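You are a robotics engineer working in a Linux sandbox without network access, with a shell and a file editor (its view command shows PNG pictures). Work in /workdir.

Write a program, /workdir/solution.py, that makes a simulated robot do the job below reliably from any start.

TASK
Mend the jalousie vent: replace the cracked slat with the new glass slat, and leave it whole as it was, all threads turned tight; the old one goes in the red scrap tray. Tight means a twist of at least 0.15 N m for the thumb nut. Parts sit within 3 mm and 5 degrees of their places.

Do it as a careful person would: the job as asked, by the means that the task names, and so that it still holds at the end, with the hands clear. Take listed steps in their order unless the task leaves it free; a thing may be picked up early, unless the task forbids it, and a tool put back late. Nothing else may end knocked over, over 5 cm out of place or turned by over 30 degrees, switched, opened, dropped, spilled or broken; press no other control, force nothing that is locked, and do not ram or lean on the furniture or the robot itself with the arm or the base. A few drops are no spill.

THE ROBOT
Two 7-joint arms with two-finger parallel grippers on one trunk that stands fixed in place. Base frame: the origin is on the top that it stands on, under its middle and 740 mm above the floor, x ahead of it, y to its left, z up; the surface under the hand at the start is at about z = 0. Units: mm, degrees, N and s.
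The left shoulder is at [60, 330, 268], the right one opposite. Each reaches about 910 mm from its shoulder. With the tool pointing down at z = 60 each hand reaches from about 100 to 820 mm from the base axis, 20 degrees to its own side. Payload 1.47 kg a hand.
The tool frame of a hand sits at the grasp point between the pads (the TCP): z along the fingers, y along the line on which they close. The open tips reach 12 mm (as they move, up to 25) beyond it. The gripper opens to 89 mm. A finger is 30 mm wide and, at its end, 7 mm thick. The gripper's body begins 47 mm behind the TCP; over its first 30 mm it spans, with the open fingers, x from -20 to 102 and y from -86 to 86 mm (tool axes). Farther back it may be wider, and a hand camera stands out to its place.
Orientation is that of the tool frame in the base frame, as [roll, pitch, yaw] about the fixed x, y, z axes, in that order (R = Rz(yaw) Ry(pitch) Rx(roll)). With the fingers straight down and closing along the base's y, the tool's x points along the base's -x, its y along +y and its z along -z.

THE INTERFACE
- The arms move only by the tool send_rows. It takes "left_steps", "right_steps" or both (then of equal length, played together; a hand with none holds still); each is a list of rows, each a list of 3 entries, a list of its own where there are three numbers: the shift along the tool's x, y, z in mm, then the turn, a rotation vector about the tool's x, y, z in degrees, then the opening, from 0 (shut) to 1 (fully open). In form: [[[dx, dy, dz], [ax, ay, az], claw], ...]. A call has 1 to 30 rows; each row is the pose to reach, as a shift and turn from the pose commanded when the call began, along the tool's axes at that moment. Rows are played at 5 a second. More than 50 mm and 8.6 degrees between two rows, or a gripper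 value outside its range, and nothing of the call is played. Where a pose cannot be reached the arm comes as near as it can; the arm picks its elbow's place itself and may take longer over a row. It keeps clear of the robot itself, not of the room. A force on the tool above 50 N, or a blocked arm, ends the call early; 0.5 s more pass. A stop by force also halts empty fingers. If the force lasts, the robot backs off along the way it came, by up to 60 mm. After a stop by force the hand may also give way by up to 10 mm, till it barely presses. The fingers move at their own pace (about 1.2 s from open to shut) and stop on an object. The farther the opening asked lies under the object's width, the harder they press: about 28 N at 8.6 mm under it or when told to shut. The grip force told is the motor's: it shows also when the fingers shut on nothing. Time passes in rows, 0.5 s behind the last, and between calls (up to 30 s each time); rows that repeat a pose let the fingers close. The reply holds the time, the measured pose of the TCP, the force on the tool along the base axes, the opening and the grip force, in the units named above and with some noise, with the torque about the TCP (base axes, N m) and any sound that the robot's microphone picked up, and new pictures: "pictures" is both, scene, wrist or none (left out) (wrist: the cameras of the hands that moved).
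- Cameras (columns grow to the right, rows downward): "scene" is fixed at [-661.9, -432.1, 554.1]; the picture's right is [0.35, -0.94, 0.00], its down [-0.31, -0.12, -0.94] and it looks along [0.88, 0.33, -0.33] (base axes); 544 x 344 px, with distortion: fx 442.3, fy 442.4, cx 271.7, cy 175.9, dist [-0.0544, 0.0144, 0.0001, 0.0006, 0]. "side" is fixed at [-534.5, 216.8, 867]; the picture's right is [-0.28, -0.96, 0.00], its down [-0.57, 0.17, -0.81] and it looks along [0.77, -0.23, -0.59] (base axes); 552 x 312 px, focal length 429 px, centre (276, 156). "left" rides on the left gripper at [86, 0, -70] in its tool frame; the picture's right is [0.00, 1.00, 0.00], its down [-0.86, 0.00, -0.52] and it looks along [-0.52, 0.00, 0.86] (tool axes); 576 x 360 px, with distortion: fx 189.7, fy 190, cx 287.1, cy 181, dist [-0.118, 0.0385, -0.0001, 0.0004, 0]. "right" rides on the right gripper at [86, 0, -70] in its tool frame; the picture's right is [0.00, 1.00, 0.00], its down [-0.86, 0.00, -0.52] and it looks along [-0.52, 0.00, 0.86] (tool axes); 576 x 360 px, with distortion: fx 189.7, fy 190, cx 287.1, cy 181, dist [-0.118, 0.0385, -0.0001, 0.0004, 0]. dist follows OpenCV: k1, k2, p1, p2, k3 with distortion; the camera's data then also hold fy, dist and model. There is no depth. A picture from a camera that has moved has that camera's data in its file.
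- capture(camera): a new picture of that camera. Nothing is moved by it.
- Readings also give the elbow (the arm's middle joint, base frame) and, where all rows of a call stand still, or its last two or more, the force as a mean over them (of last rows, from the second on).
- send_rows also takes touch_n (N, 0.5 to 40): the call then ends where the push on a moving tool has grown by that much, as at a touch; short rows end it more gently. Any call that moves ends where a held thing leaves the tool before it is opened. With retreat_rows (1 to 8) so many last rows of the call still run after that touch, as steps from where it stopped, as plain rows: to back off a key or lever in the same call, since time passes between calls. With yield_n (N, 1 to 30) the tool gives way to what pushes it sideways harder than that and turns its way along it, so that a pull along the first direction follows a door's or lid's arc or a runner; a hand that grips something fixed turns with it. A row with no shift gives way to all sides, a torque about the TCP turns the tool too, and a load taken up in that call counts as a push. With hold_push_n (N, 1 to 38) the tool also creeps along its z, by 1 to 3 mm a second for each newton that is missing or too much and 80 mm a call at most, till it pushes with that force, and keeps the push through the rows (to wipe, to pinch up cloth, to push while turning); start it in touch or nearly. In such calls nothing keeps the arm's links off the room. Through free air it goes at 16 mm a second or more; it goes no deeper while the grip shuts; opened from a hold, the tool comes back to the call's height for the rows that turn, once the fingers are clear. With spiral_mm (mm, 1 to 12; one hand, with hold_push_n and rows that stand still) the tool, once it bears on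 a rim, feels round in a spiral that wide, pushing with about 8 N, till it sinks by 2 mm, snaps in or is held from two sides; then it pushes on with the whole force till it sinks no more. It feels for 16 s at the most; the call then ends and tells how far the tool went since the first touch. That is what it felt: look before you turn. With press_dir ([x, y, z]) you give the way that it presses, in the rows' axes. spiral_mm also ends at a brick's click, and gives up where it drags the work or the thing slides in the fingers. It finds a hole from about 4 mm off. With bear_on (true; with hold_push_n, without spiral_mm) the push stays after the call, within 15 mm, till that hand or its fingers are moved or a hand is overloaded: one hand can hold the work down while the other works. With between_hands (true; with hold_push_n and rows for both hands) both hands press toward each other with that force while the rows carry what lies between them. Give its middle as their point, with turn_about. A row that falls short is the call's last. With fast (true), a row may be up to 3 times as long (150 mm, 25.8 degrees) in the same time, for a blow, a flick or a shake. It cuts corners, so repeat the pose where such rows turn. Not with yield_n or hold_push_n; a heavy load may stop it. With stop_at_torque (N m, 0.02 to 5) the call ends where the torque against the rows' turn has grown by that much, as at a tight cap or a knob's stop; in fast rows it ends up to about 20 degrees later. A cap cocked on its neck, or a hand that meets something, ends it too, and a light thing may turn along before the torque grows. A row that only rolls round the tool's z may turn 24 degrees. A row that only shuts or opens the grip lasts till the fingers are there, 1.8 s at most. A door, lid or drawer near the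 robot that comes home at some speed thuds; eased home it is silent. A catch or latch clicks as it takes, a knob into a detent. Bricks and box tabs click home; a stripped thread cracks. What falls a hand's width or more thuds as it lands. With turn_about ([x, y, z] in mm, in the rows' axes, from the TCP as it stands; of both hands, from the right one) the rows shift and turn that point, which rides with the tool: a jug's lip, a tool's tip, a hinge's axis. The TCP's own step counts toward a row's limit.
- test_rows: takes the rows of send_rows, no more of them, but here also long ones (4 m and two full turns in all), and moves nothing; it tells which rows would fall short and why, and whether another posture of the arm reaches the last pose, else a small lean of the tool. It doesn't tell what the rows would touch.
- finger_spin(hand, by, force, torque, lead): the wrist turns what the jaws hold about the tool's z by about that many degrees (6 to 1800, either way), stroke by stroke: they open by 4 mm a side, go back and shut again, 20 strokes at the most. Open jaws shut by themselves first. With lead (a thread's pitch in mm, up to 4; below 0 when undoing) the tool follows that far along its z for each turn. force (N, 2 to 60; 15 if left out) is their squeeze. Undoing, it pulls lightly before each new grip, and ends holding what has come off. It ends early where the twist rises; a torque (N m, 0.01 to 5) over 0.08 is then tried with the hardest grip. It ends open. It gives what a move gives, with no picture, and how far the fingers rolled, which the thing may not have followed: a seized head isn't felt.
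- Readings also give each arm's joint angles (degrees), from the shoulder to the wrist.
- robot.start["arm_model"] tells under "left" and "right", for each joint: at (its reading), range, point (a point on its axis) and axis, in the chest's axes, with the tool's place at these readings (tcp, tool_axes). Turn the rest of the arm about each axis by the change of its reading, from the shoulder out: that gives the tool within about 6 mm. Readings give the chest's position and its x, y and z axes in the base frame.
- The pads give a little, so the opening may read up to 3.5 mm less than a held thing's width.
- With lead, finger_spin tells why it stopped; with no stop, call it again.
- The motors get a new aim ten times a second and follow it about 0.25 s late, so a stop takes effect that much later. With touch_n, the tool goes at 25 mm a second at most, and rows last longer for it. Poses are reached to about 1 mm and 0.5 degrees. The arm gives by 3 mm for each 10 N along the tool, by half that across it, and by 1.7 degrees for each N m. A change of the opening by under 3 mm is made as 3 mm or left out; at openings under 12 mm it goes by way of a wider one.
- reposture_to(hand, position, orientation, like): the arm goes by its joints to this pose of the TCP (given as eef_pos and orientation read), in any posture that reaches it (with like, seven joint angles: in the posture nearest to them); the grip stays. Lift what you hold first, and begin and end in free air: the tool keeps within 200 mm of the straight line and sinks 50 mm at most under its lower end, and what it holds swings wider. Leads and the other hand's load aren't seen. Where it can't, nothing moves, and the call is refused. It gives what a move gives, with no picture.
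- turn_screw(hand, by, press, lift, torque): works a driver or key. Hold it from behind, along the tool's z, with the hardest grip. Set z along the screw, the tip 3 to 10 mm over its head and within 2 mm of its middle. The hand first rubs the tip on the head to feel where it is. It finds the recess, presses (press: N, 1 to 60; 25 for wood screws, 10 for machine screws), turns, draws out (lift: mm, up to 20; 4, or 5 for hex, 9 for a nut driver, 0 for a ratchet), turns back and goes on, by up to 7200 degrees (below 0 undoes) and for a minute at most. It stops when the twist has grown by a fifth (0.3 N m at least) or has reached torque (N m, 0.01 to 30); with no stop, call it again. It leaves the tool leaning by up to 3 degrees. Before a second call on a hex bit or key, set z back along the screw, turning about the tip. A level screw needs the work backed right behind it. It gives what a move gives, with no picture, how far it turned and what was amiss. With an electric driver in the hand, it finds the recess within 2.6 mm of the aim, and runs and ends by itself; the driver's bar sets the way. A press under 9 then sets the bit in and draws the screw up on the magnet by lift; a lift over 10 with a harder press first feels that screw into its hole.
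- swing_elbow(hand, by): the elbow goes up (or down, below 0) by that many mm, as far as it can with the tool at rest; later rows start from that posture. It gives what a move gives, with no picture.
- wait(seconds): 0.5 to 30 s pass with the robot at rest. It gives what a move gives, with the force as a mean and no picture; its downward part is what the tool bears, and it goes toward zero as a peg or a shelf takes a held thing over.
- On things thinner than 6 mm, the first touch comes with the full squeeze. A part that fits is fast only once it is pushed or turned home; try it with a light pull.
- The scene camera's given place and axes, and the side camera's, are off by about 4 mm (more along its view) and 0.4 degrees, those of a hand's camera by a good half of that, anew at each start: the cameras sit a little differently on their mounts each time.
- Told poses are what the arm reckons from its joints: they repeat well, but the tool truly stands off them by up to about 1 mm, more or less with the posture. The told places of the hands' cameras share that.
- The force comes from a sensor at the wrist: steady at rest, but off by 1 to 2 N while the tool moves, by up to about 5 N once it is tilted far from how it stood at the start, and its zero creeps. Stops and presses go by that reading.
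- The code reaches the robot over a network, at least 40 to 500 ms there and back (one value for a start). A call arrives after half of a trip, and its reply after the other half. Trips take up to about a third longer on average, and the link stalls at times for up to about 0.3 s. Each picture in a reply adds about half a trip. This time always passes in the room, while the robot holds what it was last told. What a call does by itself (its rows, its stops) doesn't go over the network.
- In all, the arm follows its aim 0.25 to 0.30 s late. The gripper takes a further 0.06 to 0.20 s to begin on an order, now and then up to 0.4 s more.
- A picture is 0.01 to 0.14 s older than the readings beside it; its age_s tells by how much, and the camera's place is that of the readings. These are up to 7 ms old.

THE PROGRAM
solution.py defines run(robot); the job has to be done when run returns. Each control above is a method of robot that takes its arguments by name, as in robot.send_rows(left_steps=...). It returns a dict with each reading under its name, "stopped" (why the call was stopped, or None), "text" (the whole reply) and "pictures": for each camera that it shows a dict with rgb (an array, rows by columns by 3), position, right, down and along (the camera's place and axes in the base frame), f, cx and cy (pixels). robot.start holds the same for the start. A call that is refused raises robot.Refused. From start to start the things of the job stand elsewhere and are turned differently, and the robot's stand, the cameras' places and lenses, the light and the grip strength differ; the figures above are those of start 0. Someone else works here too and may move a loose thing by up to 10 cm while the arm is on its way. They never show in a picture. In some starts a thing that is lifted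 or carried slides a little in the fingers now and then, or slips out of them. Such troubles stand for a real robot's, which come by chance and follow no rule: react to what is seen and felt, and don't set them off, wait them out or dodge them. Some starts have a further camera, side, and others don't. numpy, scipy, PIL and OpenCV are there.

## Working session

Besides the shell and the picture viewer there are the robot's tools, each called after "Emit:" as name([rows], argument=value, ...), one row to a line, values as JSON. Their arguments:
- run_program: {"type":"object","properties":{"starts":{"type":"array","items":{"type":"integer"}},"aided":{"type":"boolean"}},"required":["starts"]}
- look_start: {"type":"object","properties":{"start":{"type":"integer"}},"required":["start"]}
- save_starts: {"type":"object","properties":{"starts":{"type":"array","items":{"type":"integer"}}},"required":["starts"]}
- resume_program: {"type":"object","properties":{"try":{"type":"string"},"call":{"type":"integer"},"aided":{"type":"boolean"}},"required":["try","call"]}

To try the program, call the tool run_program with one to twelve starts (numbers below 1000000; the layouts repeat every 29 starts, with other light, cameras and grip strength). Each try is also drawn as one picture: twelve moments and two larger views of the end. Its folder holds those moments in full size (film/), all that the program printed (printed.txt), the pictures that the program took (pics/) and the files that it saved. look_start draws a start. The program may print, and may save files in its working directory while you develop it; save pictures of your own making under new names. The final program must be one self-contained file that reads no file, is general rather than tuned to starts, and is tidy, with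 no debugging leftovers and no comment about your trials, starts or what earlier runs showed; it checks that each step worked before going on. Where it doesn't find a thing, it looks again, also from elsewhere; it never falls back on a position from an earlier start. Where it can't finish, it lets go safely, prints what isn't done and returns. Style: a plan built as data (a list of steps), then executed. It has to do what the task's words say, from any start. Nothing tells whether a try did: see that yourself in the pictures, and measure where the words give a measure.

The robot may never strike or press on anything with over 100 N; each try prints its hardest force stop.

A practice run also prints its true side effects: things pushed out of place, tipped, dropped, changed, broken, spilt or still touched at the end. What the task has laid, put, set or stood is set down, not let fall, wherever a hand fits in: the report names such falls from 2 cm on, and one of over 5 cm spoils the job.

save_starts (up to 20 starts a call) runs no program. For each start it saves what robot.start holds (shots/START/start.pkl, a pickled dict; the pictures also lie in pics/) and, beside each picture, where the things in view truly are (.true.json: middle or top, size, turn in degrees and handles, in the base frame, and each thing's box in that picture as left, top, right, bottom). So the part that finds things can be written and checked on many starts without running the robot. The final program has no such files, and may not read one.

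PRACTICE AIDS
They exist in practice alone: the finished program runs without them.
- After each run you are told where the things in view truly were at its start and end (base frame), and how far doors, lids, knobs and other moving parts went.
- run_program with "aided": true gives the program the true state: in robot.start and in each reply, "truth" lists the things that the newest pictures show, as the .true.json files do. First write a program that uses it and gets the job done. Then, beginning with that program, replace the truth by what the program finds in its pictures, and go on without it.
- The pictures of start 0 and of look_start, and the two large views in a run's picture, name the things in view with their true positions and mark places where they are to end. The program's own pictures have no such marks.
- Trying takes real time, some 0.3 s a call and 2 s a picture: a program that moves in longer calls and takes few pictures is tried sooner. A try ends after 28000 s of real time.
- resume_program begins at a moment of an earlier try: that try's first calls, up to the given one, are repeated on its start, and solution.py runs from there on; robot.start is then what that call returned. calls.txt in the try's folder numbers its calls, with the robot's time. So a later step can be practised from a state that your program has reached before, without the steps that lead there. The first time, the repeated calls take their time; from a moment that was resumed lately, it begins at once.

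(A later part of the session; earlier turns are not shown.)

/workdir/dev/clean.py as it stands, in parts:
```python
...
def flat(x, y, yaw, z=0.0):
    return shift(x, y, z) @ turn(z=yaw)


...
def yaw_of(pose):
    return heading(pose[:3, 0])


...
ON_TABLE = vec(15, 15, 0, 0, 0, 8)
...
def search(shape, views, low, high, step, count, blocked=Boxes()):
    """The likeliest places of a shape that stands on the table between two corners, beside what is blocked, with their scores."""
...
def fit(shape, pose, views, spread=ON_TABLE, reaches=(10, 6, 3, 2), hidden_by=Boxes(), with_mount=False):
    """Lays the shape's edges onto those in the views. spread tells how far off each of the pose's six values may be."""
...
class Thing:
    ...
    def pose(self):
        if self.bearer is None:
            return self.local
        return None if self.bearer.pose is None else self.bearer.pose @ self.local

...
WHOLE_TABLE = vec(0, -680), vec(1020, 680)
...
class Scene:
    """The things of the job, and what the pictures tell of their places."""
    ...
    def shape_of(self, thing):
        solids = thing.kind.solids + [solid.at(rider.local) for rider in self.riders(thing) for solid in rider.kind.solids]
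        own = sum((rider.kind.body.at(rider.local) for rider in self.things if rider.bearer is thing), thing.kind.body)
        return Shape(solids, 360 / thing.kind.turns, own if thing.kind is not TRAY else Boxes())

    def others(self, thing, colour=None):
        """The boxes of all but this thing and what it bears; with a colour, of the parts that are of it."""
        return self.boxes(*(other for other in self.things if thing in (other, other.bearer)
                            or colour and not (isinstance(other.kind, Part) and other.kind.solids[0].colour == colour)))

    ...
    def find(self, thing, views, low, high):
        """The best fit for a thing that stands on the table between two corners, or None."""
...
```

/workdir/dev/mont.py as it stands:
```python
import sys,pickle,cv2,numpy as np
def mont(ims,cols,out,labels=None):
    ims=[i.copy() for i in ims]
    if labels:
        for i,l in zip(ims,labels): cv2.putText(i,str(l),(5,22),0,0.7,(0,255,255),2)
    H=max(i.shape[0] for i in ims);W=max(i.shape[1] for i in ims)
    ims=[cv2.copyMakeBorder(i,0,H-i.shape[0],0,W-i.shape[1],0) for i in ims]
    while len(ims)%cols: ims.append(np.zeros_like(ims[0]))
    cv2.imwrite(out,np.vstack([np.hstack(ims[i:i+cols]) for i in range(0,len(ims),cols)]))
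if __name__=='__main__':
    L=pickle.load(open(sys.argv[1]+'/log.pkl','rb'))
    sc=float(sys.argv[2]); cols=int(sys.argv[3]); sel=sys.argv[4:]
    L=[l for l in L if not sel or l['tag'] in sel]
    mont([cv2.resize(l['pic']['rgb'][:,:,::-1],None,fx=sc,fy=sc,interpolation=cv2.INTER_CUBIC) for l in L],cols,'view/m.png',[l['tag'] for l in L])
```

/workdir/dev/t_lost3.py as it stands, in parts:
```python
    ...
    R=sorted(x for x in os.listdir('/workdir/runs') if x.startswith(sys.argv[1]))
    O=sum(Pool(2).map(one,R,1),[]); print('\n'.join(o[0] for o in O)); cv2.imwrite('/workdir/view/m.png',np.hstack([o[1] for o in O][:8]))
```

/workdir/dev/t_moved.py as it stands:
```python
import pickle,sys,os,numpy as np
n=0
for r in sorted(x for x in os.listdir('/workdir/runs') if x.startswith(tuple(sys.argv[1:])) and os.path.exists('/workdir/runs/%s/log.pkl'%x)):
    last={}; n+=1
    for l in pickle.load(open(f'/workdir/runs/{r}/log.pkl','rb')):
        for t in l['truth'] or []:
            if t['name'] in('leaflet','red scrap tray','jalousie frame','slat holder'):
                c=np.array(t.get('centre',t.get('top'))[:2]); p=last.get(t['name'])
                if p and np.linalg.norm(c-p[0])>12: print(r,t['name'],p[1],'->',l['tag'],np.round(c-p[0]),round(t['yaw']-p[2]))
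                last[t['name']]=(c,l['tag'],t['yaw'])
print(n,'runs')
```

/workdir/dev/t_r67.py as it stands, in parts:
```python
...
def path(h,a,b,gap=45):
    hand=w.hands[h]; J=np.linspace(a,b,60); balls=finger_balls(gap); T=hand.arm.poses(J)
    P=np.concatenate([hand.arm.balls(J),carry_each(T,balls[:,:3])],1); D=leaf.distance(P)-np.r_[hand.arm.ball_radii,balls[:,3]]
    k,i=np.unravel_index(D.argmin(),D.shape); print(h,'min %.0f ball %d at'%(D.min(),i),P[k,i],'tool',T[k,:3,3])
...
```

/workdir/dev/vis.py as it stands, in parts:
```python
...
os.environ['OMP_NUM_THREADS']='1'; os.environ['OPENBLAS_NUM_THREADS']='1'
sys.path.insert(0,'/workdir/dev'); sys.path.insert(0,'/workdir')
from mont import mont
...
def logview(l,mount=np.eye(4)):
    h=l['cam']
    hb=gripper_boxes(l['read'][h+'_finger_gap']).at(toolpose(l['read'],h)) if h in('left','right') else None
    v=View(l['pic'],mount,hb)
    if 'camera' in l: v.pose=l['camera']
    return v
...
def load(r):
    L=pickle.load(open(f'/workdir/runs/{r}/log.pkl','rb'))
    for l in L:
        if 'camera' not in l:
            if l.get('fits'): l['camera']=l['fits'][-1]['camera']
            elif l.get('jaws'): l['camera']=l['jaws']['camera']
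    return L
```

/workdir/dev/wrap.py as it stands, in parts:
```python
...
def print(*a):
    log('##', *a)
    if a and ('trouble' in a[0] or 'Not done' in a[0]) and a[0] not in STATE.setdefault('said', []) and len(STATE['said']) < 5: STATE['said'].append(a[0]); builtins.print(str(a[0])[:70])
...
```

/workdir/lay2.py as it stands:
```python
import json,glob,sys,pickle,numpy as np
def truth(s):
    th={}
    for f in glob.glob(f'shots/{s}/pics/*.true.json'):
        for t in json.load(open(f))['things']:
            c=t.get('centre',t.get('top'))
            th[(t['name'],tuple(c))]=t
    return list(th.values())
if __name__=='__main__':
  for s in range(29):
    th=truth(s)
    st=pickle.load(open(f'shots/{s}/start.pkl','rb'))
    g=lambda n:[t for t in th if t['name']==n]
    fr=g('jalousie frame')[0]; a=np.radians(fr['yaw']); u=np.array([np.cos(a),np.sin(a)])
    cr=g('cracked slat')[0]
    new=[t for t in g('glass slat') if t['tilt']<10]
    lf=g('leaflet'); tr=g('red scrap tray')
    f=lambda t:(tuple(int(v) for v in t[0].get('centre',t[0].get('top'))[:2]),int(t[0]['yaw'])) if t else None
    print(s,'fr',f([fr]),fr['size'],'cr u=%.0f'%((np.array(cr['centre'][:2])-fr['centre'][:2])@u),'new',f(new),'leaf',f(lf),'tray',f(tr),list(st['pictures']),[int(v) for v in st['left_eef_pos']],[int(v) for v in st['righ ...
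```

Emit:
run_program(starts=[105,134,133,136,142,145,146,147,148,149], aided=true)

```text
start 105: the program ran to its end; ended at 863 s after 484 calls; force stops 0; side effects: none; picture: runs/024_start105/film.png
truly, at the start (base frame, mm): jalousie frame middle [374.0, -17.0, 53.0], turned 5.0 degrees; glass slat middle [293.0, -23.0, 44.0], turned 5.0 degrees; glass slat middle [348.0, -19.0, 44.0], turned 5.0 degrees; glass slat middle [135.0, 11.0, 48.0], turned -23.0 degrees; glass slat middle [458.0, -10.0, 44.0], turned 5.0 degrees; keeper bar middle [374.0, -17.0, 87.0], turned 5.0 degrees; thumb nut middle [229.0, -28.0, 100.0], turned 5.0 degrees; thumb nut middle [518.0, -5.0, 100.0], turned 4.0 degrees; cracked slat middle [403.0, -15.0, 44.0], turned 5.0 degrees; red scrap tray top [784.0, 128.0, 4.0], turned -9.0 degrees; leaflet middle [431.0, 112.0, 128.0], turned -165.0 degrees; slat holder middle [135.0, 11.0, 17.0], turned -23.0 degrees
truly, at the end (base frame, mm): jalousie frame middle [374.0, -16.0, 53.0], turned 4.0 degrees; glass slat middle [293.0, -22.0, 44.0], turned 4.0 degrees; glass slat middle [348.0, -18.0, 44.0], turned 4.0 degrees; glass slat middle [403.0, -14.0, 44.0], turned -176.0 degrees; glass slat middle [458.0, -10.0, 44.0], turned 4.0 degrees; keeper bar middle [374.0, -17.0, 86.0], turned 4.0 degrees; thumb nut middle [229.0, -27.0, 100.0], turned 174.0 degrees; thumb nut middle [518.0, -5.0, 100.0], turned -128.0 degrees; cracked slat middle [797.0, 129.0, 7.0], turned 176.0 degrees; red scrap tray top [784.0, 128.0, 4.0], turned -9.0 degrees; leaflet middle [391.0, 306.0, 133.0], turned -166.0 degrees
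  trouble: the left hand stopped (left hand): the arm was blocked; the
  trouble: the left hand stopped (left hand): the arm was blocked (for
  trouble: the first nut isn't where it was seen

start 134: the program ran to its end; ended at 813 s after 455 calls; force stops 0; side effects: none; picture: runs/024_start134/film.png
truly, at the start (base frame, mm): jalousie frame middle [374.0, -17.0, 53.0], turned 5.0 degrees; glass slat middle [293.0, -23.0, 44.0], turned 5.0 degrees; glass slat middle [348.0, -19.0, 44.0], turned 5.0 degrees; glass slat middle [135.0, 11.0, 48.0], turned -23.0 degrees; glass slat middle [458.0, -10.0, 44.0], turned 5.0 degrees; keeper bar middle [374.0, -17.0, 87.0], turned 5.0 degrees; thumb nut middle [229.0, -28.0, 100.0], turned 5.0 degrees; thumb nut middle [518.0, -6.0, 100.0], turned 4.0 degrees; cracked slat middle [403.0, -15.0, 44.0], turned 5.0 degrees; red scrap tray top [784.0, 128.0, 4.0], turned -9.0 degrees; leaflet middle [431.0, 112.0, 128.0], turned -165.0 degrees; slat holder middle [135.0, 11.0, 17.0], turned -23.0 degrees
truly, at the end (base frame, mm): jalousie frame middle [374.0, -16.0, 53.0], turned 5.0 degrees; glass slat middle [293.0, -23.0, 44.0], turned 5.0 degrees; glass slat middle [348.0, -18.0, 44.0], turned 5.0 degrees; glass slat middle [403.0, -13.0, 44.0], turned 5.0 degrees; glass slat middle [458.0, -10.0, 44.0], turned 5.0 degrees; keeper bar middle [373.0, -16.0, 86.0], turned -176.0 degrees; thumb nut middle [229.0, -28.0, 100.0], turned -9.0 degrees; thumb nut middle [518.0, -5.0, 100.0], turned -65.0 degrees; cracked slat middle [789.0, 134.0, 7.0], turned 32.0 degrees; red scrap tray top [784.0, 128.0, 4.0], turned -9.0 degrees; leaflet middle [416.0, 313.0, 133.0], turned -167.0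 degrees
  trouble: the keeper bar isn't where it was seen

start 133: the program ran to its end; ended at 5268 s after 2701 calls; force stops 0; side effects: none; picture: runs/024_start133/film.png
truly, at the start (base frame, mm): jalousie frame middle [383.0, -306.0, 53.0], turned -23.0 degrees; glass slat middle [308.0, -275.0, 44.0], turned -23.0 degrees; glass slat middle [359.0, -296.0, 44.0], turned -23.0 degrees; glass slat middle [187.0, -31.0, 48.0], turned -31.0 degrees; glass slat middle [460.0, -339.0, 44.0], turned -23.0 degrees; keeper bar middle [383.0, -306.0, 87.0], turned -23.0 degrees; thumb nut middle [249.0, -250.0, 100.0], turned -23.0 degrees; thumb nut middle [516.0, -362.0, 100.0], turned -23.0 degrees; cracked slat middle [410.0, -317.0, 44.0], turned -23.0 degrees; red scrap tray top [654.0, -466.0, 4.0], turned -54.0 degrees; leaflet middle [544.0, 22.0, 133.0], turned -43.0 degrees; slat holder middle [187.0, -31.0, 17.0], turned -31.0 degrees; scrap tray middle [654.0, -466.0, 18.0], turned -54.0 degrees
truly, at the end (base frame, mm): jalousie frame middle [386.0, -299.0, 53.0], turned -21.0 degrees; glass slat middle [310.0, -271.0, 44.0], turned -21.0 degrees; glass slat middle [362.0, -289.0, 44.0], turned 159.0 degrees; glass slat middle [414.0, -309.0, 44.0], turned 159.0 degrees; glass slat middle [230.0, 204.0, 3.0], turned 131.0 degrees; keeper bar middle [375.0, -68.0, 6.0], turned 129.0 degrees; thumb nut middle [310.0, -79.0, 8.0], turned 24.0 degrees; thumb nut middle [498.0, -304.0, 8.0], turned -70.0 degrees; cracked slat middle [675.0, -465.0, 7.0], turned -28.0 degrees; red scrap tray top [655.0, -465.0, 4.0], turned -54.0 degrees
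  trouble: the new slat slipped out of the fingers
  trouble: the jaws shut to 0 mm, not on the new slat
  trouble: the jaws shut to 10 mm, not on the new slat
  trouble: the slat 2 stops 33 mm short of its seat
  trouble: the slat 2 stops 35 mm short of its seat

start 136: the program ran to its end; ended at 1618 s after 694 calls; force stops 0; side effects: none; picture: runs/024_start136/film.png
truly, at the start (base frame, mm): jalousie frame middle [269.0, -152.0, 53.0], turned -94.0 degrees; glass slat middle [274.0, -71.0, 44.0], turned -94.0 degrees; glass slat middle [270.0, -126.0, 44.0], turned -94.0 degrees; glass slat middle [61.0, 131.0, 48.0], turned -61.0 degrees; glass slat middle [264.0, -236.0, 44.0], turned -94.0 degrees; keeper bar middle [269.0, -152.0, 87.0], turned -94.0 degrees; thumb nut middle [278.0, -7.0, 100.0], turned -94.0 degrees; thumb nut middle [260.0, -297.0, 100.0], turned -94.0 degrees; cracked slat middle [267.0, -181.0, 44.0], turned -94.0 degrees; red scrap tray top [577.0, -332.0, 4.0], turned -13.0 degrees; leaflet middle [582.0, 55.0, 133.0], turned -41.0 degrees; scrap tray middle [577.0, -332.0, 18.0], turned -13.0 degrees
truly, at the end (base frame, mm): jalousie frame middle [268.0, -151.0, 53.0], turned -93.0 degrees; glass slat middle [272.0, -71.0, 44.0], turned -93.0 degrees; glass slat middle [269.0, -126.0, 44.0], turned -93.0 degrees; glass slat middle [267.0, -181.0, 44.0], turned -93.0 degrees; glass slat middle [263.0, -235.0, 44.0], turned -93.0 degrees; keeper bar middle [267.0, -151.0, 86.0], turned -93.0 degrees; thumb nut middle [276.0, -7.0, 100.0], turned 42.0 degrees; thumb nut middle [259.0, -296.0, 100.0], turned 49.0 degrees; cracked slat middle [554.0, -329.0, 7.0], turned 170.0 degrees;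 red scrap tray top [543.0, -328.0, 4.0], turned -13.0 degrees; scrap tray middle [543.0, -328.0, 18.0], turned -13.0 degrees; leaflet middle [582.0, 55.0, 133.0], turned -41.0 degrees
  trouble: the second nut slipped out of the fingers
  trouble: neither hand can take the second nut as it lies
  trouble: the second nut doesn't lie as it should
  trouble: something is in the way
  trouble: the scrap tray has moved

start 142: the program ran to its end; ended at 1285 s after 546 calls; force stops 0; side effects: none; picture: runs/024_start142/film.png
truly, at the start (base frame, mm): jalousie frame middle [464.0, 1.0, 53.0], turned 45.0 degrees; glass slat middle [407.0, -56.0, 44.0], turned 45.0 degrees; glass slat middle [446.0, -17.0, 44.0], turned 45.0 degrees; glass slat middle [207.0, 94.0, 48.0], turned -33.0 degrees; glass slat middle [524.0, 61.0, 44.0], turned 45.0 degrees; keeper bar middle [464.0, 1.0, 87.0], turned 45.0 degrees; thumb nut middle [362.0, -101.0, 100.0], turned 45.0 degrees; thumb nut middle [567.0, 104.0, 100.0], turned 45.0 degrees; cracked slat middle [485.0, 22.0, 44.0], turned 45.0 degrees; red scrap tray top [885.0, -65.0, 4.0], turned -23.0 degrees; slat holder middle [207.0, 94.0, 17.0], turned -33.0 degrees; leaflet middle [617.0, 308.0, 133.0], turned -2.0 degrees
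truly, at the end (base frame, mm): jalousie frame middle [464.0, 2.0, 53.0], turned 45.0 degrees; glass slat middle [406.0, -55.0, 44.0], turned 45.0 degrees; glass slat middle [446.0, -17.0, 44.0], turned 45.0 degrees; glass slat middle [485.0, 22.0, 44.0], turned 45.0 degrees; glass slat middle [524.0, 61.0, 44.0], turned 45.0 degrees; keeper bar middle [464.0, 2.0, 86.0], turned -135.0 degrees; thumb nut middle [361.0, -100.0, 100.0], turned -170.0 degrees; thumb nut middle [567.0, 104.0, 100.0], turned 90.0 degrees; cracked slat middle [897.0, -70.0, 7.0], turned -23.0 degrees; red scrap tray top [885.0, -65.0, 4.0], turned -23.0 degrees; leaflet middle [617.0, 308.0, 133.0], turned -2.0 degrees
  trouble: the cracked slat slipped out of the fingers
  trouble: the keeper bar slipped out of the fingers
  trouble: the first nut isn't where it was seen

start 145: the program ran to its end; ended at 2677 s after 1036 calls; force stops 0; side effects: none; picture: runs/024_start145/film.png
truly, at the start (base frame, mm): jalousie frame middle [419.0, -4.0, 53.0], turned 24.0 degrees; glass slat middle [345.0, -37.0, 44.0], turned 24.0 degrees; glass slat middle [395.0, -14.0, 44.0], turned 24.0 degrees; glass slat middle [145.0, -6.0, 48.0], turned -5.0 degrees; glass slat middle [496.0, 31.0, 44.0], turned 24.0 degrees; keeper bar middle [419.0, -4.0, 87.0], turned 24.0 degrees; thumb nut middle [287.0, -64.0, 100.0], turned 24.0 degrees; thumb nut middle [551.0, 56.0, 100.0], turned 24.0 degrees; cracked slat middle [445.0, 9.0, 44.0], turned 24.0 degrees; red scrap tray top [708.0, -91.0, 4.0], turned 5.0 degrees; leaflet middle [590.0, 310.0, 133.0], turned 1.0 degrees; slat holder middle [145.0, -6.0, 17.0], turned -5.0 degrees
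truly, at the end (base frame, mm): 
  trouble: the new slat slipped out of the fingers
  trouble: the slat 4 slipped out of the fingers
  trouble: neither hand can take the keeper bar as it lies
  trouble: the second nut slipped out of the fingers
  trouble: neither hand can take the second nut as it lies

start 146: the program ran to its end; ended at 1507 s after 682 calls; force stops 0; side effects: none; picture: runs/024_start146/film.png
truly, at the start (base frame, mm): jalousie frame middle [491.0, -16.0, 53.0], turned -10.0 degrees; glass slat middle [411.0, -2.0, 44.0], turned -10.0 degrees; glass slat middle [465.0, -11.0, 44.0], turned -10.0 degrees; glass slat middle [205.0, -60.0, 48.0], turned 34.0 degrees; glass slat middle [574.0, -30.0, 44.0], turned -10.0 degrees; keeper bar middle [491.0, -16.0, 87.0], turned -10.0 degrees; thumb nut middle [348.0, 9.0, 100.0], turned -10.0 degrees; thumb nut middle [634.0, -41.0, 100.0], turned -10.0 degrees; cracked slat middle [520.0, -21.0, 44.0], turned -10.0 degrees; red scrap tray top [890.0, 70.0, 4.0], turned 30.0 degrees; leaflet middle [551.0, 236.0, 133.0], turned 3.0 degrees; slat holder middle [205.0, -60.0, 17.0], turned 34.0 degrees
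truly, at the end (base frame, mm): jalousie frame middle [490.0, -16.0, 53.0], turned -10.0 degrees; glass slat middle [411.0, -2.0, 44.0], turned -10.0 degrees; glass slat middle [465.0, -12.0, 44.0], turned -10.0 degrees; glass slat middle [519.0, -22.0, 44.0], turned 170.0 degrees; glass slat middle [573.0, -30.0, 44.0], turned -10.0 degrees; keeper bar middle [489.0, -16.0, 86.0], turned -10.0 degrees; thumb nut middle [347.0, 9.0, 100.0], turned -37.0 degrees; thumb nut middle [633.0, -41.0, 100.0], turned 40.0 degrees; cracked slat middle [893.0, 74.0, 7.0], turned -160.0 degrees; red scrap tray top [890.0, 70.0, 4.0], turned 30.0 degrees; leaflet middle [551.0, 236.0, 133.0], turned 3.0 degrees
  trouble: the keeper bar slipped out of the fingers
  trouble: the cracked slat slipped out of the fingers
  trouble: the left hand stopped in row 1 (left hand): the held thing 
  trouble: the right hand stopped in row 1 (right hand): the held thin
  trouble: something is in the way

start 147: the program ran to its end; ended at 1772 s after 900 calls; force stops 0; side effects: none; picture: runs/024_start147/film.png
truly, at the start (base frame, mm): jalousie frame middle [437.0, -142.0, 53.0], turned -39.0 degrees; glass slat middle [374.0, -91.0, 44.0], turned -39.0 degrees; glass slat middle [417.0, -126.0, 44.0], turned -39.0 degrees; glass slat middle [223.0, -28.0, 48.0], turned -35.0 degrees; glass slat middle [503.0, -195.0, 44.0], turned -39.0 degrees; keeper bar middle [437.0, -142.0, 87.0], turned -39.0 degrees; thumb nut middle [324.0, -51.0, 100.0], turned -39.0 degrees; thumb nut middle [550.0, -233.0, 100.0], turned -39.0 degrees; cracked slat middle [460.0, -160.0, 44.0], turned -39.0 degrees; red scrap tray top [759.0, -334.0, 4.0], turned -39.0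 degrees; leaflet middle [625.0, 40.0, 133.0], turned -38.0 degrees; slat holder middle [223.0, -28.0, 17.0], turned -35.0 degrees
truly, at the end (base frame, mm): jalousie frame middle [436.0, -144.0, 53.0], turned -39.0 degrees; glass slat middle [374.0, -93.0, 44.0], turned -39.0 degrees; glass slat middle [416.0, -128.0, 44.0], turned -39.0 degrees; glass slat middle [459.0, -162.0, 44.0], turned 141.0 degrees; glass slat middle [501.0, -198.0, 44.0], turned -39.0 degrees; keeper bar middle [436.0, -144.0, 86.0], turned 141.0 degrees; thumb nut middle [324.0, -52.0, 100.0], turned 133.0 degrees; thumb nut middle [548.0, -236.0, 100.0], turned 8.0 degrees; cracked slat middle [770.0, -351.0, 7.0], turned -46.0 degrees; red scrap tray top [761.0, -337.0, 4.0], turned -39.0 degrees
  trouble: something is in the way
  trouble: the new slat stops 38 mm short of its seat
  trouble: the new slat slipped out of the fingers
  trouble: the new slat stops 25 mm short of its seat
  trouble: the new slat has to be taken anew

start 148: the program ran to its end; ended at 2440 s after 1028 calls; force stops 0; side effects: none; picture: runs/024_start148/film.png
truly, at the start (base frame, mm): jalousie frame middle [305.0, -164.0, 53.0], turned -60.0 degrees; glass slat middle [264.0, -94.0, 44.0], turned -60.0 degrees; glass slat middle [292.0, -142.0, 44.0], turned -60.0 degrees; glass slat middle [150.0, 34.0, 48.0], turned -42.0 degrees; glass slat middle [347.0, -237.0, 44.0], turned -60.0 degrees; keeper bar middle [305.0, -164.0, 87.0], turned -60.0 degrees; thumb nut middle [232.0, -38.0, 100.0], turned -60.0 degrees; thumb nut middle [377.0, -290.0, 100.0], turned -60.0 degrees; cracked slat middle [319.0, -189.0, 44.0], turned -60.0 degrees; red scrap tray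 top [572.0, -539.0, 4.0], turned -79.0 degrees; leaflet middle [553.0, -61.0, 133.0], turned -45.0 degrees; scrap tray middle [572.0, -539.0, 18.0], turned -79.0 degrees; slat holder middle [150.0, 34.0, 17.0], turned -42.0 degrees
truly, at the end (base frame, mm): jalousie frame middle [304.0, -164.0, 53.0], turned -60.0 degrees; glass slat middle [270.0, 194.0, 3.0], turned -120.0 degrees; glass slat middle [292.0, -142.0, 44.0], turned -60.0 degrees; glass slat middle [320.0, -189.0, 44.0], turned -60.0 degrees; glass slat middle [346.0, -238.0, 44.0], turned -60.0 degrees; keeper bar middle [177.0, -306.0, 6.0], turned -60.0 degrees; thumb nut middle [252.0, -55.0, 14.0], turned 34.0 degrees; thumb nut middle [245.0, -303.0, 8.0], turned -153.0 degrees; cracked slat middle [573.0, -548.0, 7.0], turned 100.0 degrees; red scrap tray top [571.0, -538.0, 4.0], turned -80.0 degrees; leaflet middle [553.0, -61.0, 133.0], turned -45.0 degrees
  trouble: the second nut slipped out of the fingers
  trouble: the cracked slat slipped out of the fingers
  trouble: the jaws shut to 67 mm, not on the cracked slat
  trouble: the first nut slipped out of the fingers
  trouble: the first nut can't be found

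start 149: the program ran to its end; ended at 2387 s after 1097 calls; force stops 0; side effects: none; picture: runs/024_start149/film.png
truly, at the start (base frame, mm): jalousie frame middle [554.0, -101.0, 53.0], turned -8.0 degrees; glass slat middle [474.0, -89.0, 44.0], turned -8.0 degrees; glass slat middle [529.0, -97.0, 44.0], turned -8.0 degrees; glass slat middle [246.0, -72.0, 48.0], turned -5.0 degrees; glass slat middle [638.0, -113.0, 44.0], turned -8.0 degrees; keeper bar middle [554.0, -101.0, 87.0], turned -8.0 degrees; thumb nut middle [411.0, -80.0, 100.0], turned -8.0 degrees; thumb nut middle [698.0, -121.0, 100.0], turned -8.0 degrees; cracked slat middle [583.0, -105.0, 44.0], turned -8.0 degrees; red scrap tray top [871.0, 157.0, 4.0], turned 6.0 degrees; leaflet middle [446.0, 296.0, 133.0], turned -5.0 degrees; slat holder middle [246.0, -72.0, 17.0], turned -5.0 degrees
truly, at the end (base frame, mm): jalousie frame middle [553.0, -102.0, 53.0], turned -9.0 degrees; glass slat middle [473.0, -90.0, 44.0], turned -9.0 degrees; glass slat middle [528.0, -98.0, 44.0], turned -9.0 degrees; glass slat middle [582.0, -107.0, 44.0], turned 171.0 degrees; glass slat middle [637.0, -114.0, 44.0], turned -9.0 degrees; keeper bar middle [553.0, -102.0, 86.0], turned -9.0 degrees; thumb nut middle [410.0, -80.0, 100.0], turned 50.0 degrees; thumb nut middle [697.0, -124.0, 100.0], turned -109.0 degrees; cracked slat middle [887.0, 160.0, 7.0], turned 8.0 degrees; red scrap tray top [872.0, 157.0, 4.0], turned 6.0 degrees; leaflet middle [446.0, 296.0, 133.0], turned -5.0 degrees
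  trouble: the first nut slipped out of the fingers
  trouble: the first nut doesn't lie as it should
  trouble: the keeper bar slipped out of the fingers
  trouble: the cracked slat can't be put there as it is held
  trouble: the cracked slat has to be taken anew
```

```bash
cd /workdir; sed -i 's/^if START % 29 == 18/if (START or 0) % 29 == 18/' dev/trial.py; grep -n -B4 -A1 "STOP.*blocked" runs/024_start105/log.txt | cut -c1-230 | head -30; echo; tail -4 runs/024_start145/log.txt | cut -c1-250; grep "^##" runs/024_start145/log.txt | cut -c4-90 | uniq -c | sed -E 's/^ *1 //' | tr '\n' '|' | cut -c1-3000
```

```text
221-221 t396 l REPOSE dq0 -> [716.7 188.6 212.0] F[1.1 0.9 -0.5] Mz0.00 g6.0  
222-222 REFUSED reposture_to it found no way there; nothing moved [27 40 -23 91 -83 -9 4]
223-223 t398 l REPOSE dq0 -> [785.0 174.9 215.2] F[1.8 1.9 -1.1] Mz-0.16 g6.0  
224-224 t399 l REPOSE dq2 -> [765.1 134.1 160.8] F[2.5 1.9 -1.4] Mz-0.24 g6.0  
225:225 t400 l REPOSE dq14 -> [762.4 138.6 139.6] F[2.2 2.3 -1.6] Mz-0.28 g6.0 STOP the arm was blocked; the commanded pose is no ['the left wrist leant on something, up to 140 N']
226-##   trouble: the left hand stopped (left hand): the arm was blocked; the commanded pose is now the measured one
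227-   find@229 leaflet None
228-   jaws@230 cracked slat d[-0.6 -0.1 -0.3 0.0 0.0 -0.1] s0.67 n55 f0.88 a693 err[1.2 1.8 -0.3 -0.4] tilt51/51
229-   put cracked slat in Tray cost0.9 seat[828.5 123.0 6.5 -99.7] tilt52 sweep0
230:231 t405 l REPOSE dq25 -> [772.2 116.6 142.4] F[2.5 1.8 -1.8] Mz-0.23 g6.0 STOP the arm was blocked (forearm on something out ['the left forearm leant on something, up to 52 N']
231-##   trouble: the left hand stopped (left hand): the arm was blocked (forearm on something outside); the commanded pose is now the measured one

##   trouble: neither hand can take the second nut as it lies
1036 t2676 r REPOSE dq3 -> [562.0 -316.9 429.6] F[-0.3 -1.3 0.6] Mz0.04 g86.4  
## Not done: lay the second nut aside; put the slat 4 back; put the keeper bar back; put the first nut back; tighten the second thumb nut.
cpu 1121.820710732
find the vent, the new slat and the scrap tray|stand the leaflet up, should it have toppled|find the cracked slat|undo the first thumb nut|undo the second thumb nut|take the keeper bar off|lay the cracked slat in the scrap tray|fit the new slat|FORCED DROP new slat [483.1 25.0 112.0]|  trouble: the new slat slipped out of the fingers|lay the slat 4 aside|fit the new slat|put the slat 4 back|  trouble: the slat 4 slipped out of the fingers|put the keeper bar back|PRETEND unpickable|  trouble: neither hand can take the keeper bar as it lies|tighten the first thumb nut|tighten the second thumb nut|FORCED DROP second nut [549.9 9.5 135.9]|  trouble: the second nut slipped out of the fingers|lay the first nut aside|lay the keeper bar aside|lay the slat 4 aside|lay the second nut aside|     14   trouble: neither hand can take the second nut as it lies|Not done: lay the second nut aside; put the slat 4 back; put the keeper bar back; put t|
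```

View /workdir/runs/024_start145/film.png

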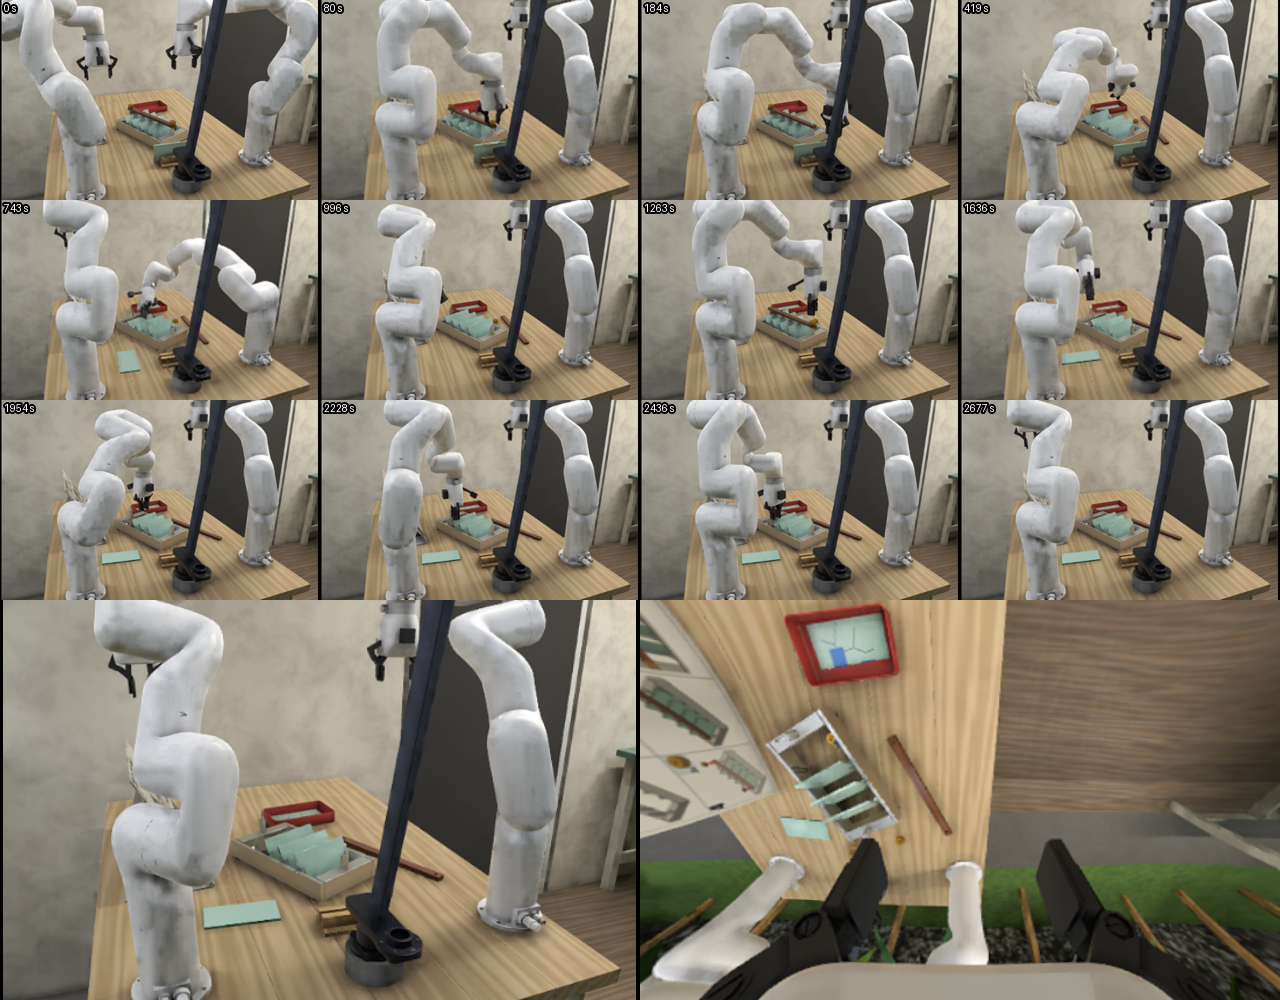

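```bash
cd /workdir; grep -H "leant" runs/02*/log.txt | sed -E 's/.*runs\/([^/]*).*\[(.the .*)/\1 \2/' | cut -c1-140; echo; for s in 105 134; do grep -E "leaflet" runs/024_start$s/log.txt | cut -c1-110 | head -9; done; python3 dev/t_moved.py 024_start105 024_start134 | cut -c1-100; sed -n 13,34p runs/024_start105/log.txt | cut -c1-150
```

```text
020_start23 'the right wrist leant on something, up to 59 N']
020_start23 'the right wrist leant on something, up to 33 N']
024_start105 'the left wrist leant on something, up to 140 N']
024_start105 'the left forearm leant on something, up to 52 N']

   find@13 leaflet None
   find@13 leaflet [381.3 302.2 0.0 -164.4] s0.44 n1293 err[-49.7 190.2 0.6] tilt75/0
## stand the leaflet up, should it have toppled
   find@44 leaflet [387.9 297.2 0.0 12.4] s0.18 n506 err[-3.1 1.2 0.4] tilt0/0
   find@64 leaflet [384.4 296.2 0.0 12.2] s0.18 n302 err[-6.6 0.2 0.2] tilt0/0
   find@120 leaflet None
   find@175 leaflet None
   find@203 leaflet [385.8 298.6 0.0 11.7] s0.17 n262 
   find@229 leaflet None
   find@13 leaflet None
   find@13 leaflet [382.4 303.1 0.0 -164.3] s0.29 n855 err[-48.6 191.1 0.7] tilt75/0
## stand the leaflet up, should it have toppled
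   find@44 leaflet [397.9 297.1 0.0 -168.9] s0.18 n317 err[7.9 0.1 -1.9] tilt0/0
   find@65 leaflet None
   find@122 leaflet None
   find@180 leaflet None
   find@209 leaflet [387.7 294.0 0.0 -169.0] s0.26 n280 err[-2.3 -3.0 -2.0] tilt0/0
   find@241 leaflet [386.3 293.8 0.0 -169.0] s0.24 n255 err[-3.7 -3.2 -2.0] tilt0/0
024_start105 leaflet 13 -> 36 [-40. 184.] -3
024_start134 leaflet 13 -> 36 [-41. 185.] -2
024_start134 leaflet 319 -> 322 [26. 16.] 0
2 runs
   find@13 leaflet None
   find@13 slat holder [136.5 10.8 0.0 152.1] s0.26 n55 
   find@13 leaflet [381.3 302.2 0.0 -164.4] s0.44 n1293 err[-49.7 190.2 0.6] tilt75/0
## stand the leaflet up, should it have toppled
15 t28 r 1x[0.0 0.0 0.0] -> [563.0 -316.0 429.8] F[0.2 0.1 -0.1] Mz-0.01 g54.8  
16 t31 r REPOSE dq5 -> [628.5 -25.7 192.4] F[1.5 -0.5 2.9] Mz0.19 g54.8  
17 t33 r 10x[-0.1 48.2 13.0] {'touch_n': 10}-> [628.2 -25.5 142.3] F[1.5 -0.2 2.9] Mz0.22 g54.8  
18 t36 r 10x[0.1 48.1 12.8] {'touch_n': 10}-> [628.5 -25.3 92.6] F[1.5 -0.4 2.9] Mz0.20 g54.8  
19 t39 r 12x[-0.3 -29.9 51.6] {'touch_n': 10}-> [613.0 29.8 107.6] F[1.5 -0.5 2.7] Mz0.20 g54.8  
20 t41 r 7x[-0.0 -32.7 8.4][-2 -0 -0] {'touch_n': 10}-> [608.0 45.9 137.7] F[1.0 0.1 2.4] Mz0.18 g54.8  
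21 t43 r 7x[0.5 -30.3 11.3][-2 -0 0] {'touch_n': 10}-> [603.7 64.6 164.2] F[1.8 -0.4 2.1] Mz0.22 g54.8  
22 t45 r 7x[-0.3 -29.5 14.6][-1 0 0] {'touch_n': 10}-> [596.6 86.5 187.4] F[1.6 -0.6 2.4] Mz0.19 g54.8  
23 t47 r 7x[0.6 -28.3 17.7][-1 0 -0] {'touch_n': 10}-> [590.3 112.5 208.2] F[1.5 -0.5 2.5] Mz0.19 g54.8  
24 t49 r 7x[-0.3 -25.9 19.8][-1 0 0] {'touch_n': 10}-> [583.0 138.8 226.1] F[1.2 -0.1 3.0] Mz0.18 g55.2  
25 t51 r 7x[-0.3 -23.3 23.8][-1 -0 0] {'touch_n': 10}-> [573.6 168.9 237.7] F[0.8 -0.4 4.0] Mz0.20 g55.2  
26 t53 r 7x[0.5 -21.8 24.5][-1 0 -0] {'touch_n': 10}-> [565.9 198.4 248.2] F[1.0 0.5 3.2] Mz0.16 g55.2  
27 t55 r 7x[0.1 -18.3 28.5][-2 0 -0] {'touch_n': 10}-> [556.8 231.4 251.1] F[1.3 -0.3 2.5] Mz0.16 g54.8  
28 t57 r 7x[-0.1 -16.6 28.0][-1 -0 -0] {'touch_n': 10}-> [548.1 262.4 253.5] F[1.5 -0.6 2.3] Mz0.18 g54.8  
29 t59 r 7x[-0.0 -12.3 31.1][-1 -0 -0] {'touch_n': 10}-> [538.4 294.5 249.3] F[1.5 -0.3 2.4] Mz0.16 g54.8  
30 t64 r 21x[-0.0 -0.4 -80.3] {'touch_n': 7}-> [557.8 227.5 289.8] F[1.4 -0.2 2.1] Mz0.17 g54.8  
31 t67 r REPOSE dq4 -> [563.1 -315.0 429.6] F[-0.1 0.3 0.0] Mz0.00 g54.8  
32 t67 l 1x[-0.0 0.0 0.0] -> [562.8 317.1 429.2] F[0.1 0.0 -0.3] Mz0.00 g88.8  
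```

```bash
cd /workdir && python3 - <<'P'
import sys; sys.path.insert(0,'/workdir/dev')
from vis import *
print([int(t['yaw']) for s in range(29) for t in truth(s) if t['name']=='leaflet'])
from PIL import Image
for r in ('024_start105','024_start134'):
    L=[l for l in load(r) if 31<int(l['tag'])<=44]; V=[logview(l) for l in L]; sc=Scene()
    for th in (sc.frame,sc.tray): th.local=sc.find(th,V,*WHOLE_TABLE).pose
    th=sc.leaflet; shape=sc.shape_of(th); others=sc.others(th)
    for P,s in search(shape,V,*WHOLE_TABLE,10,4,others)+[(flat(390,297,-167),9)]:
        f=fit(shape,P,V,ON_TABLE,(10,6,4,3),others); print(r,np.round(P[:2,3]),round(yaw_of(P)),round(s,2),'->',np.round(f.pose[:2,3]),round(yaw_of(f.pose)),round(f.support,2),round(f.agreeing))
    if '105' in r:
        W=Image.new('RGB',(1152,1080))
        for k,v in enumerate(V[:6]):
            im=v.rgb.astype(np.uint8).copy(); m=v.maps['white']>0.5; im[m]=im[m]//2+np.array([127,0,127],np.uint8)
            W.paste(Image.fromarray(im),((k%2)*576,(k//2)*360))
        W.resize((864,810)).save('/workdir/view/m.png')
P
grep -E "^(31[89]|32[0-2]) " runs/024_start134/log.txt | cut -c1-150
```

```text
[1, 3, -38, -45, -5, 12, 4, -1, -30, -44, -5, -102, -49, 4, -15, -6, -2, -43, -165, -90, -41, -5, -42, -39, -19, -11, -2, 1, -6]
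024_start105 [1010.  370.] 180 0.26 -> [1015.  368.] -180 0.01 9
024_start105 [140. 220.] -59 0.26 -> [136. 228.] -55 0.05 86
024_start105 [400. 290.] 12 0.26 -> [388. 297.] 12 0.18 507
024_start105 [ 950. -360.] 86 0.24 -> [ 940. -361.] 89 0.05 20
024_start105 [390. 297.] -167 9 -> [396. 301.] -168 0.28 430
024_start134 [410. 300.] -168 0.26 -> [398. 297.] -169 0.18 318
024_start134 [ 970. -440.] -142 0.25 -> [ 970. -435.] -139 0.02 30
024_start134 [800. 560.] 3 0.25 -> [797. 557.] 0 0.11 197
024_start134 [ 340. -660.] -71 0.25 -> [ 332. -661.] -70 0.08 44
024_start134 [390. 297.] -167 9 -> [397. 301.] -167 0.18 316
318 t553 r 16x[-0.5 0.1 -60.2] {'touch_n': 7}-> [382.9 115.9 87.9] F[0.0 -0.1 -0.8] Mz0.00 g22.0  
320 t555 r REPOSE dq0 -> [383.2 115.8 122.5] F[0.1 0.1 -0.5] Mz-0.01 g22.0  
321 t558 r REPOSE dq1 -> [354.4 -18.0 169.3] F[0.2 0.0 -0.8] Mz0.00 g22.0  
```

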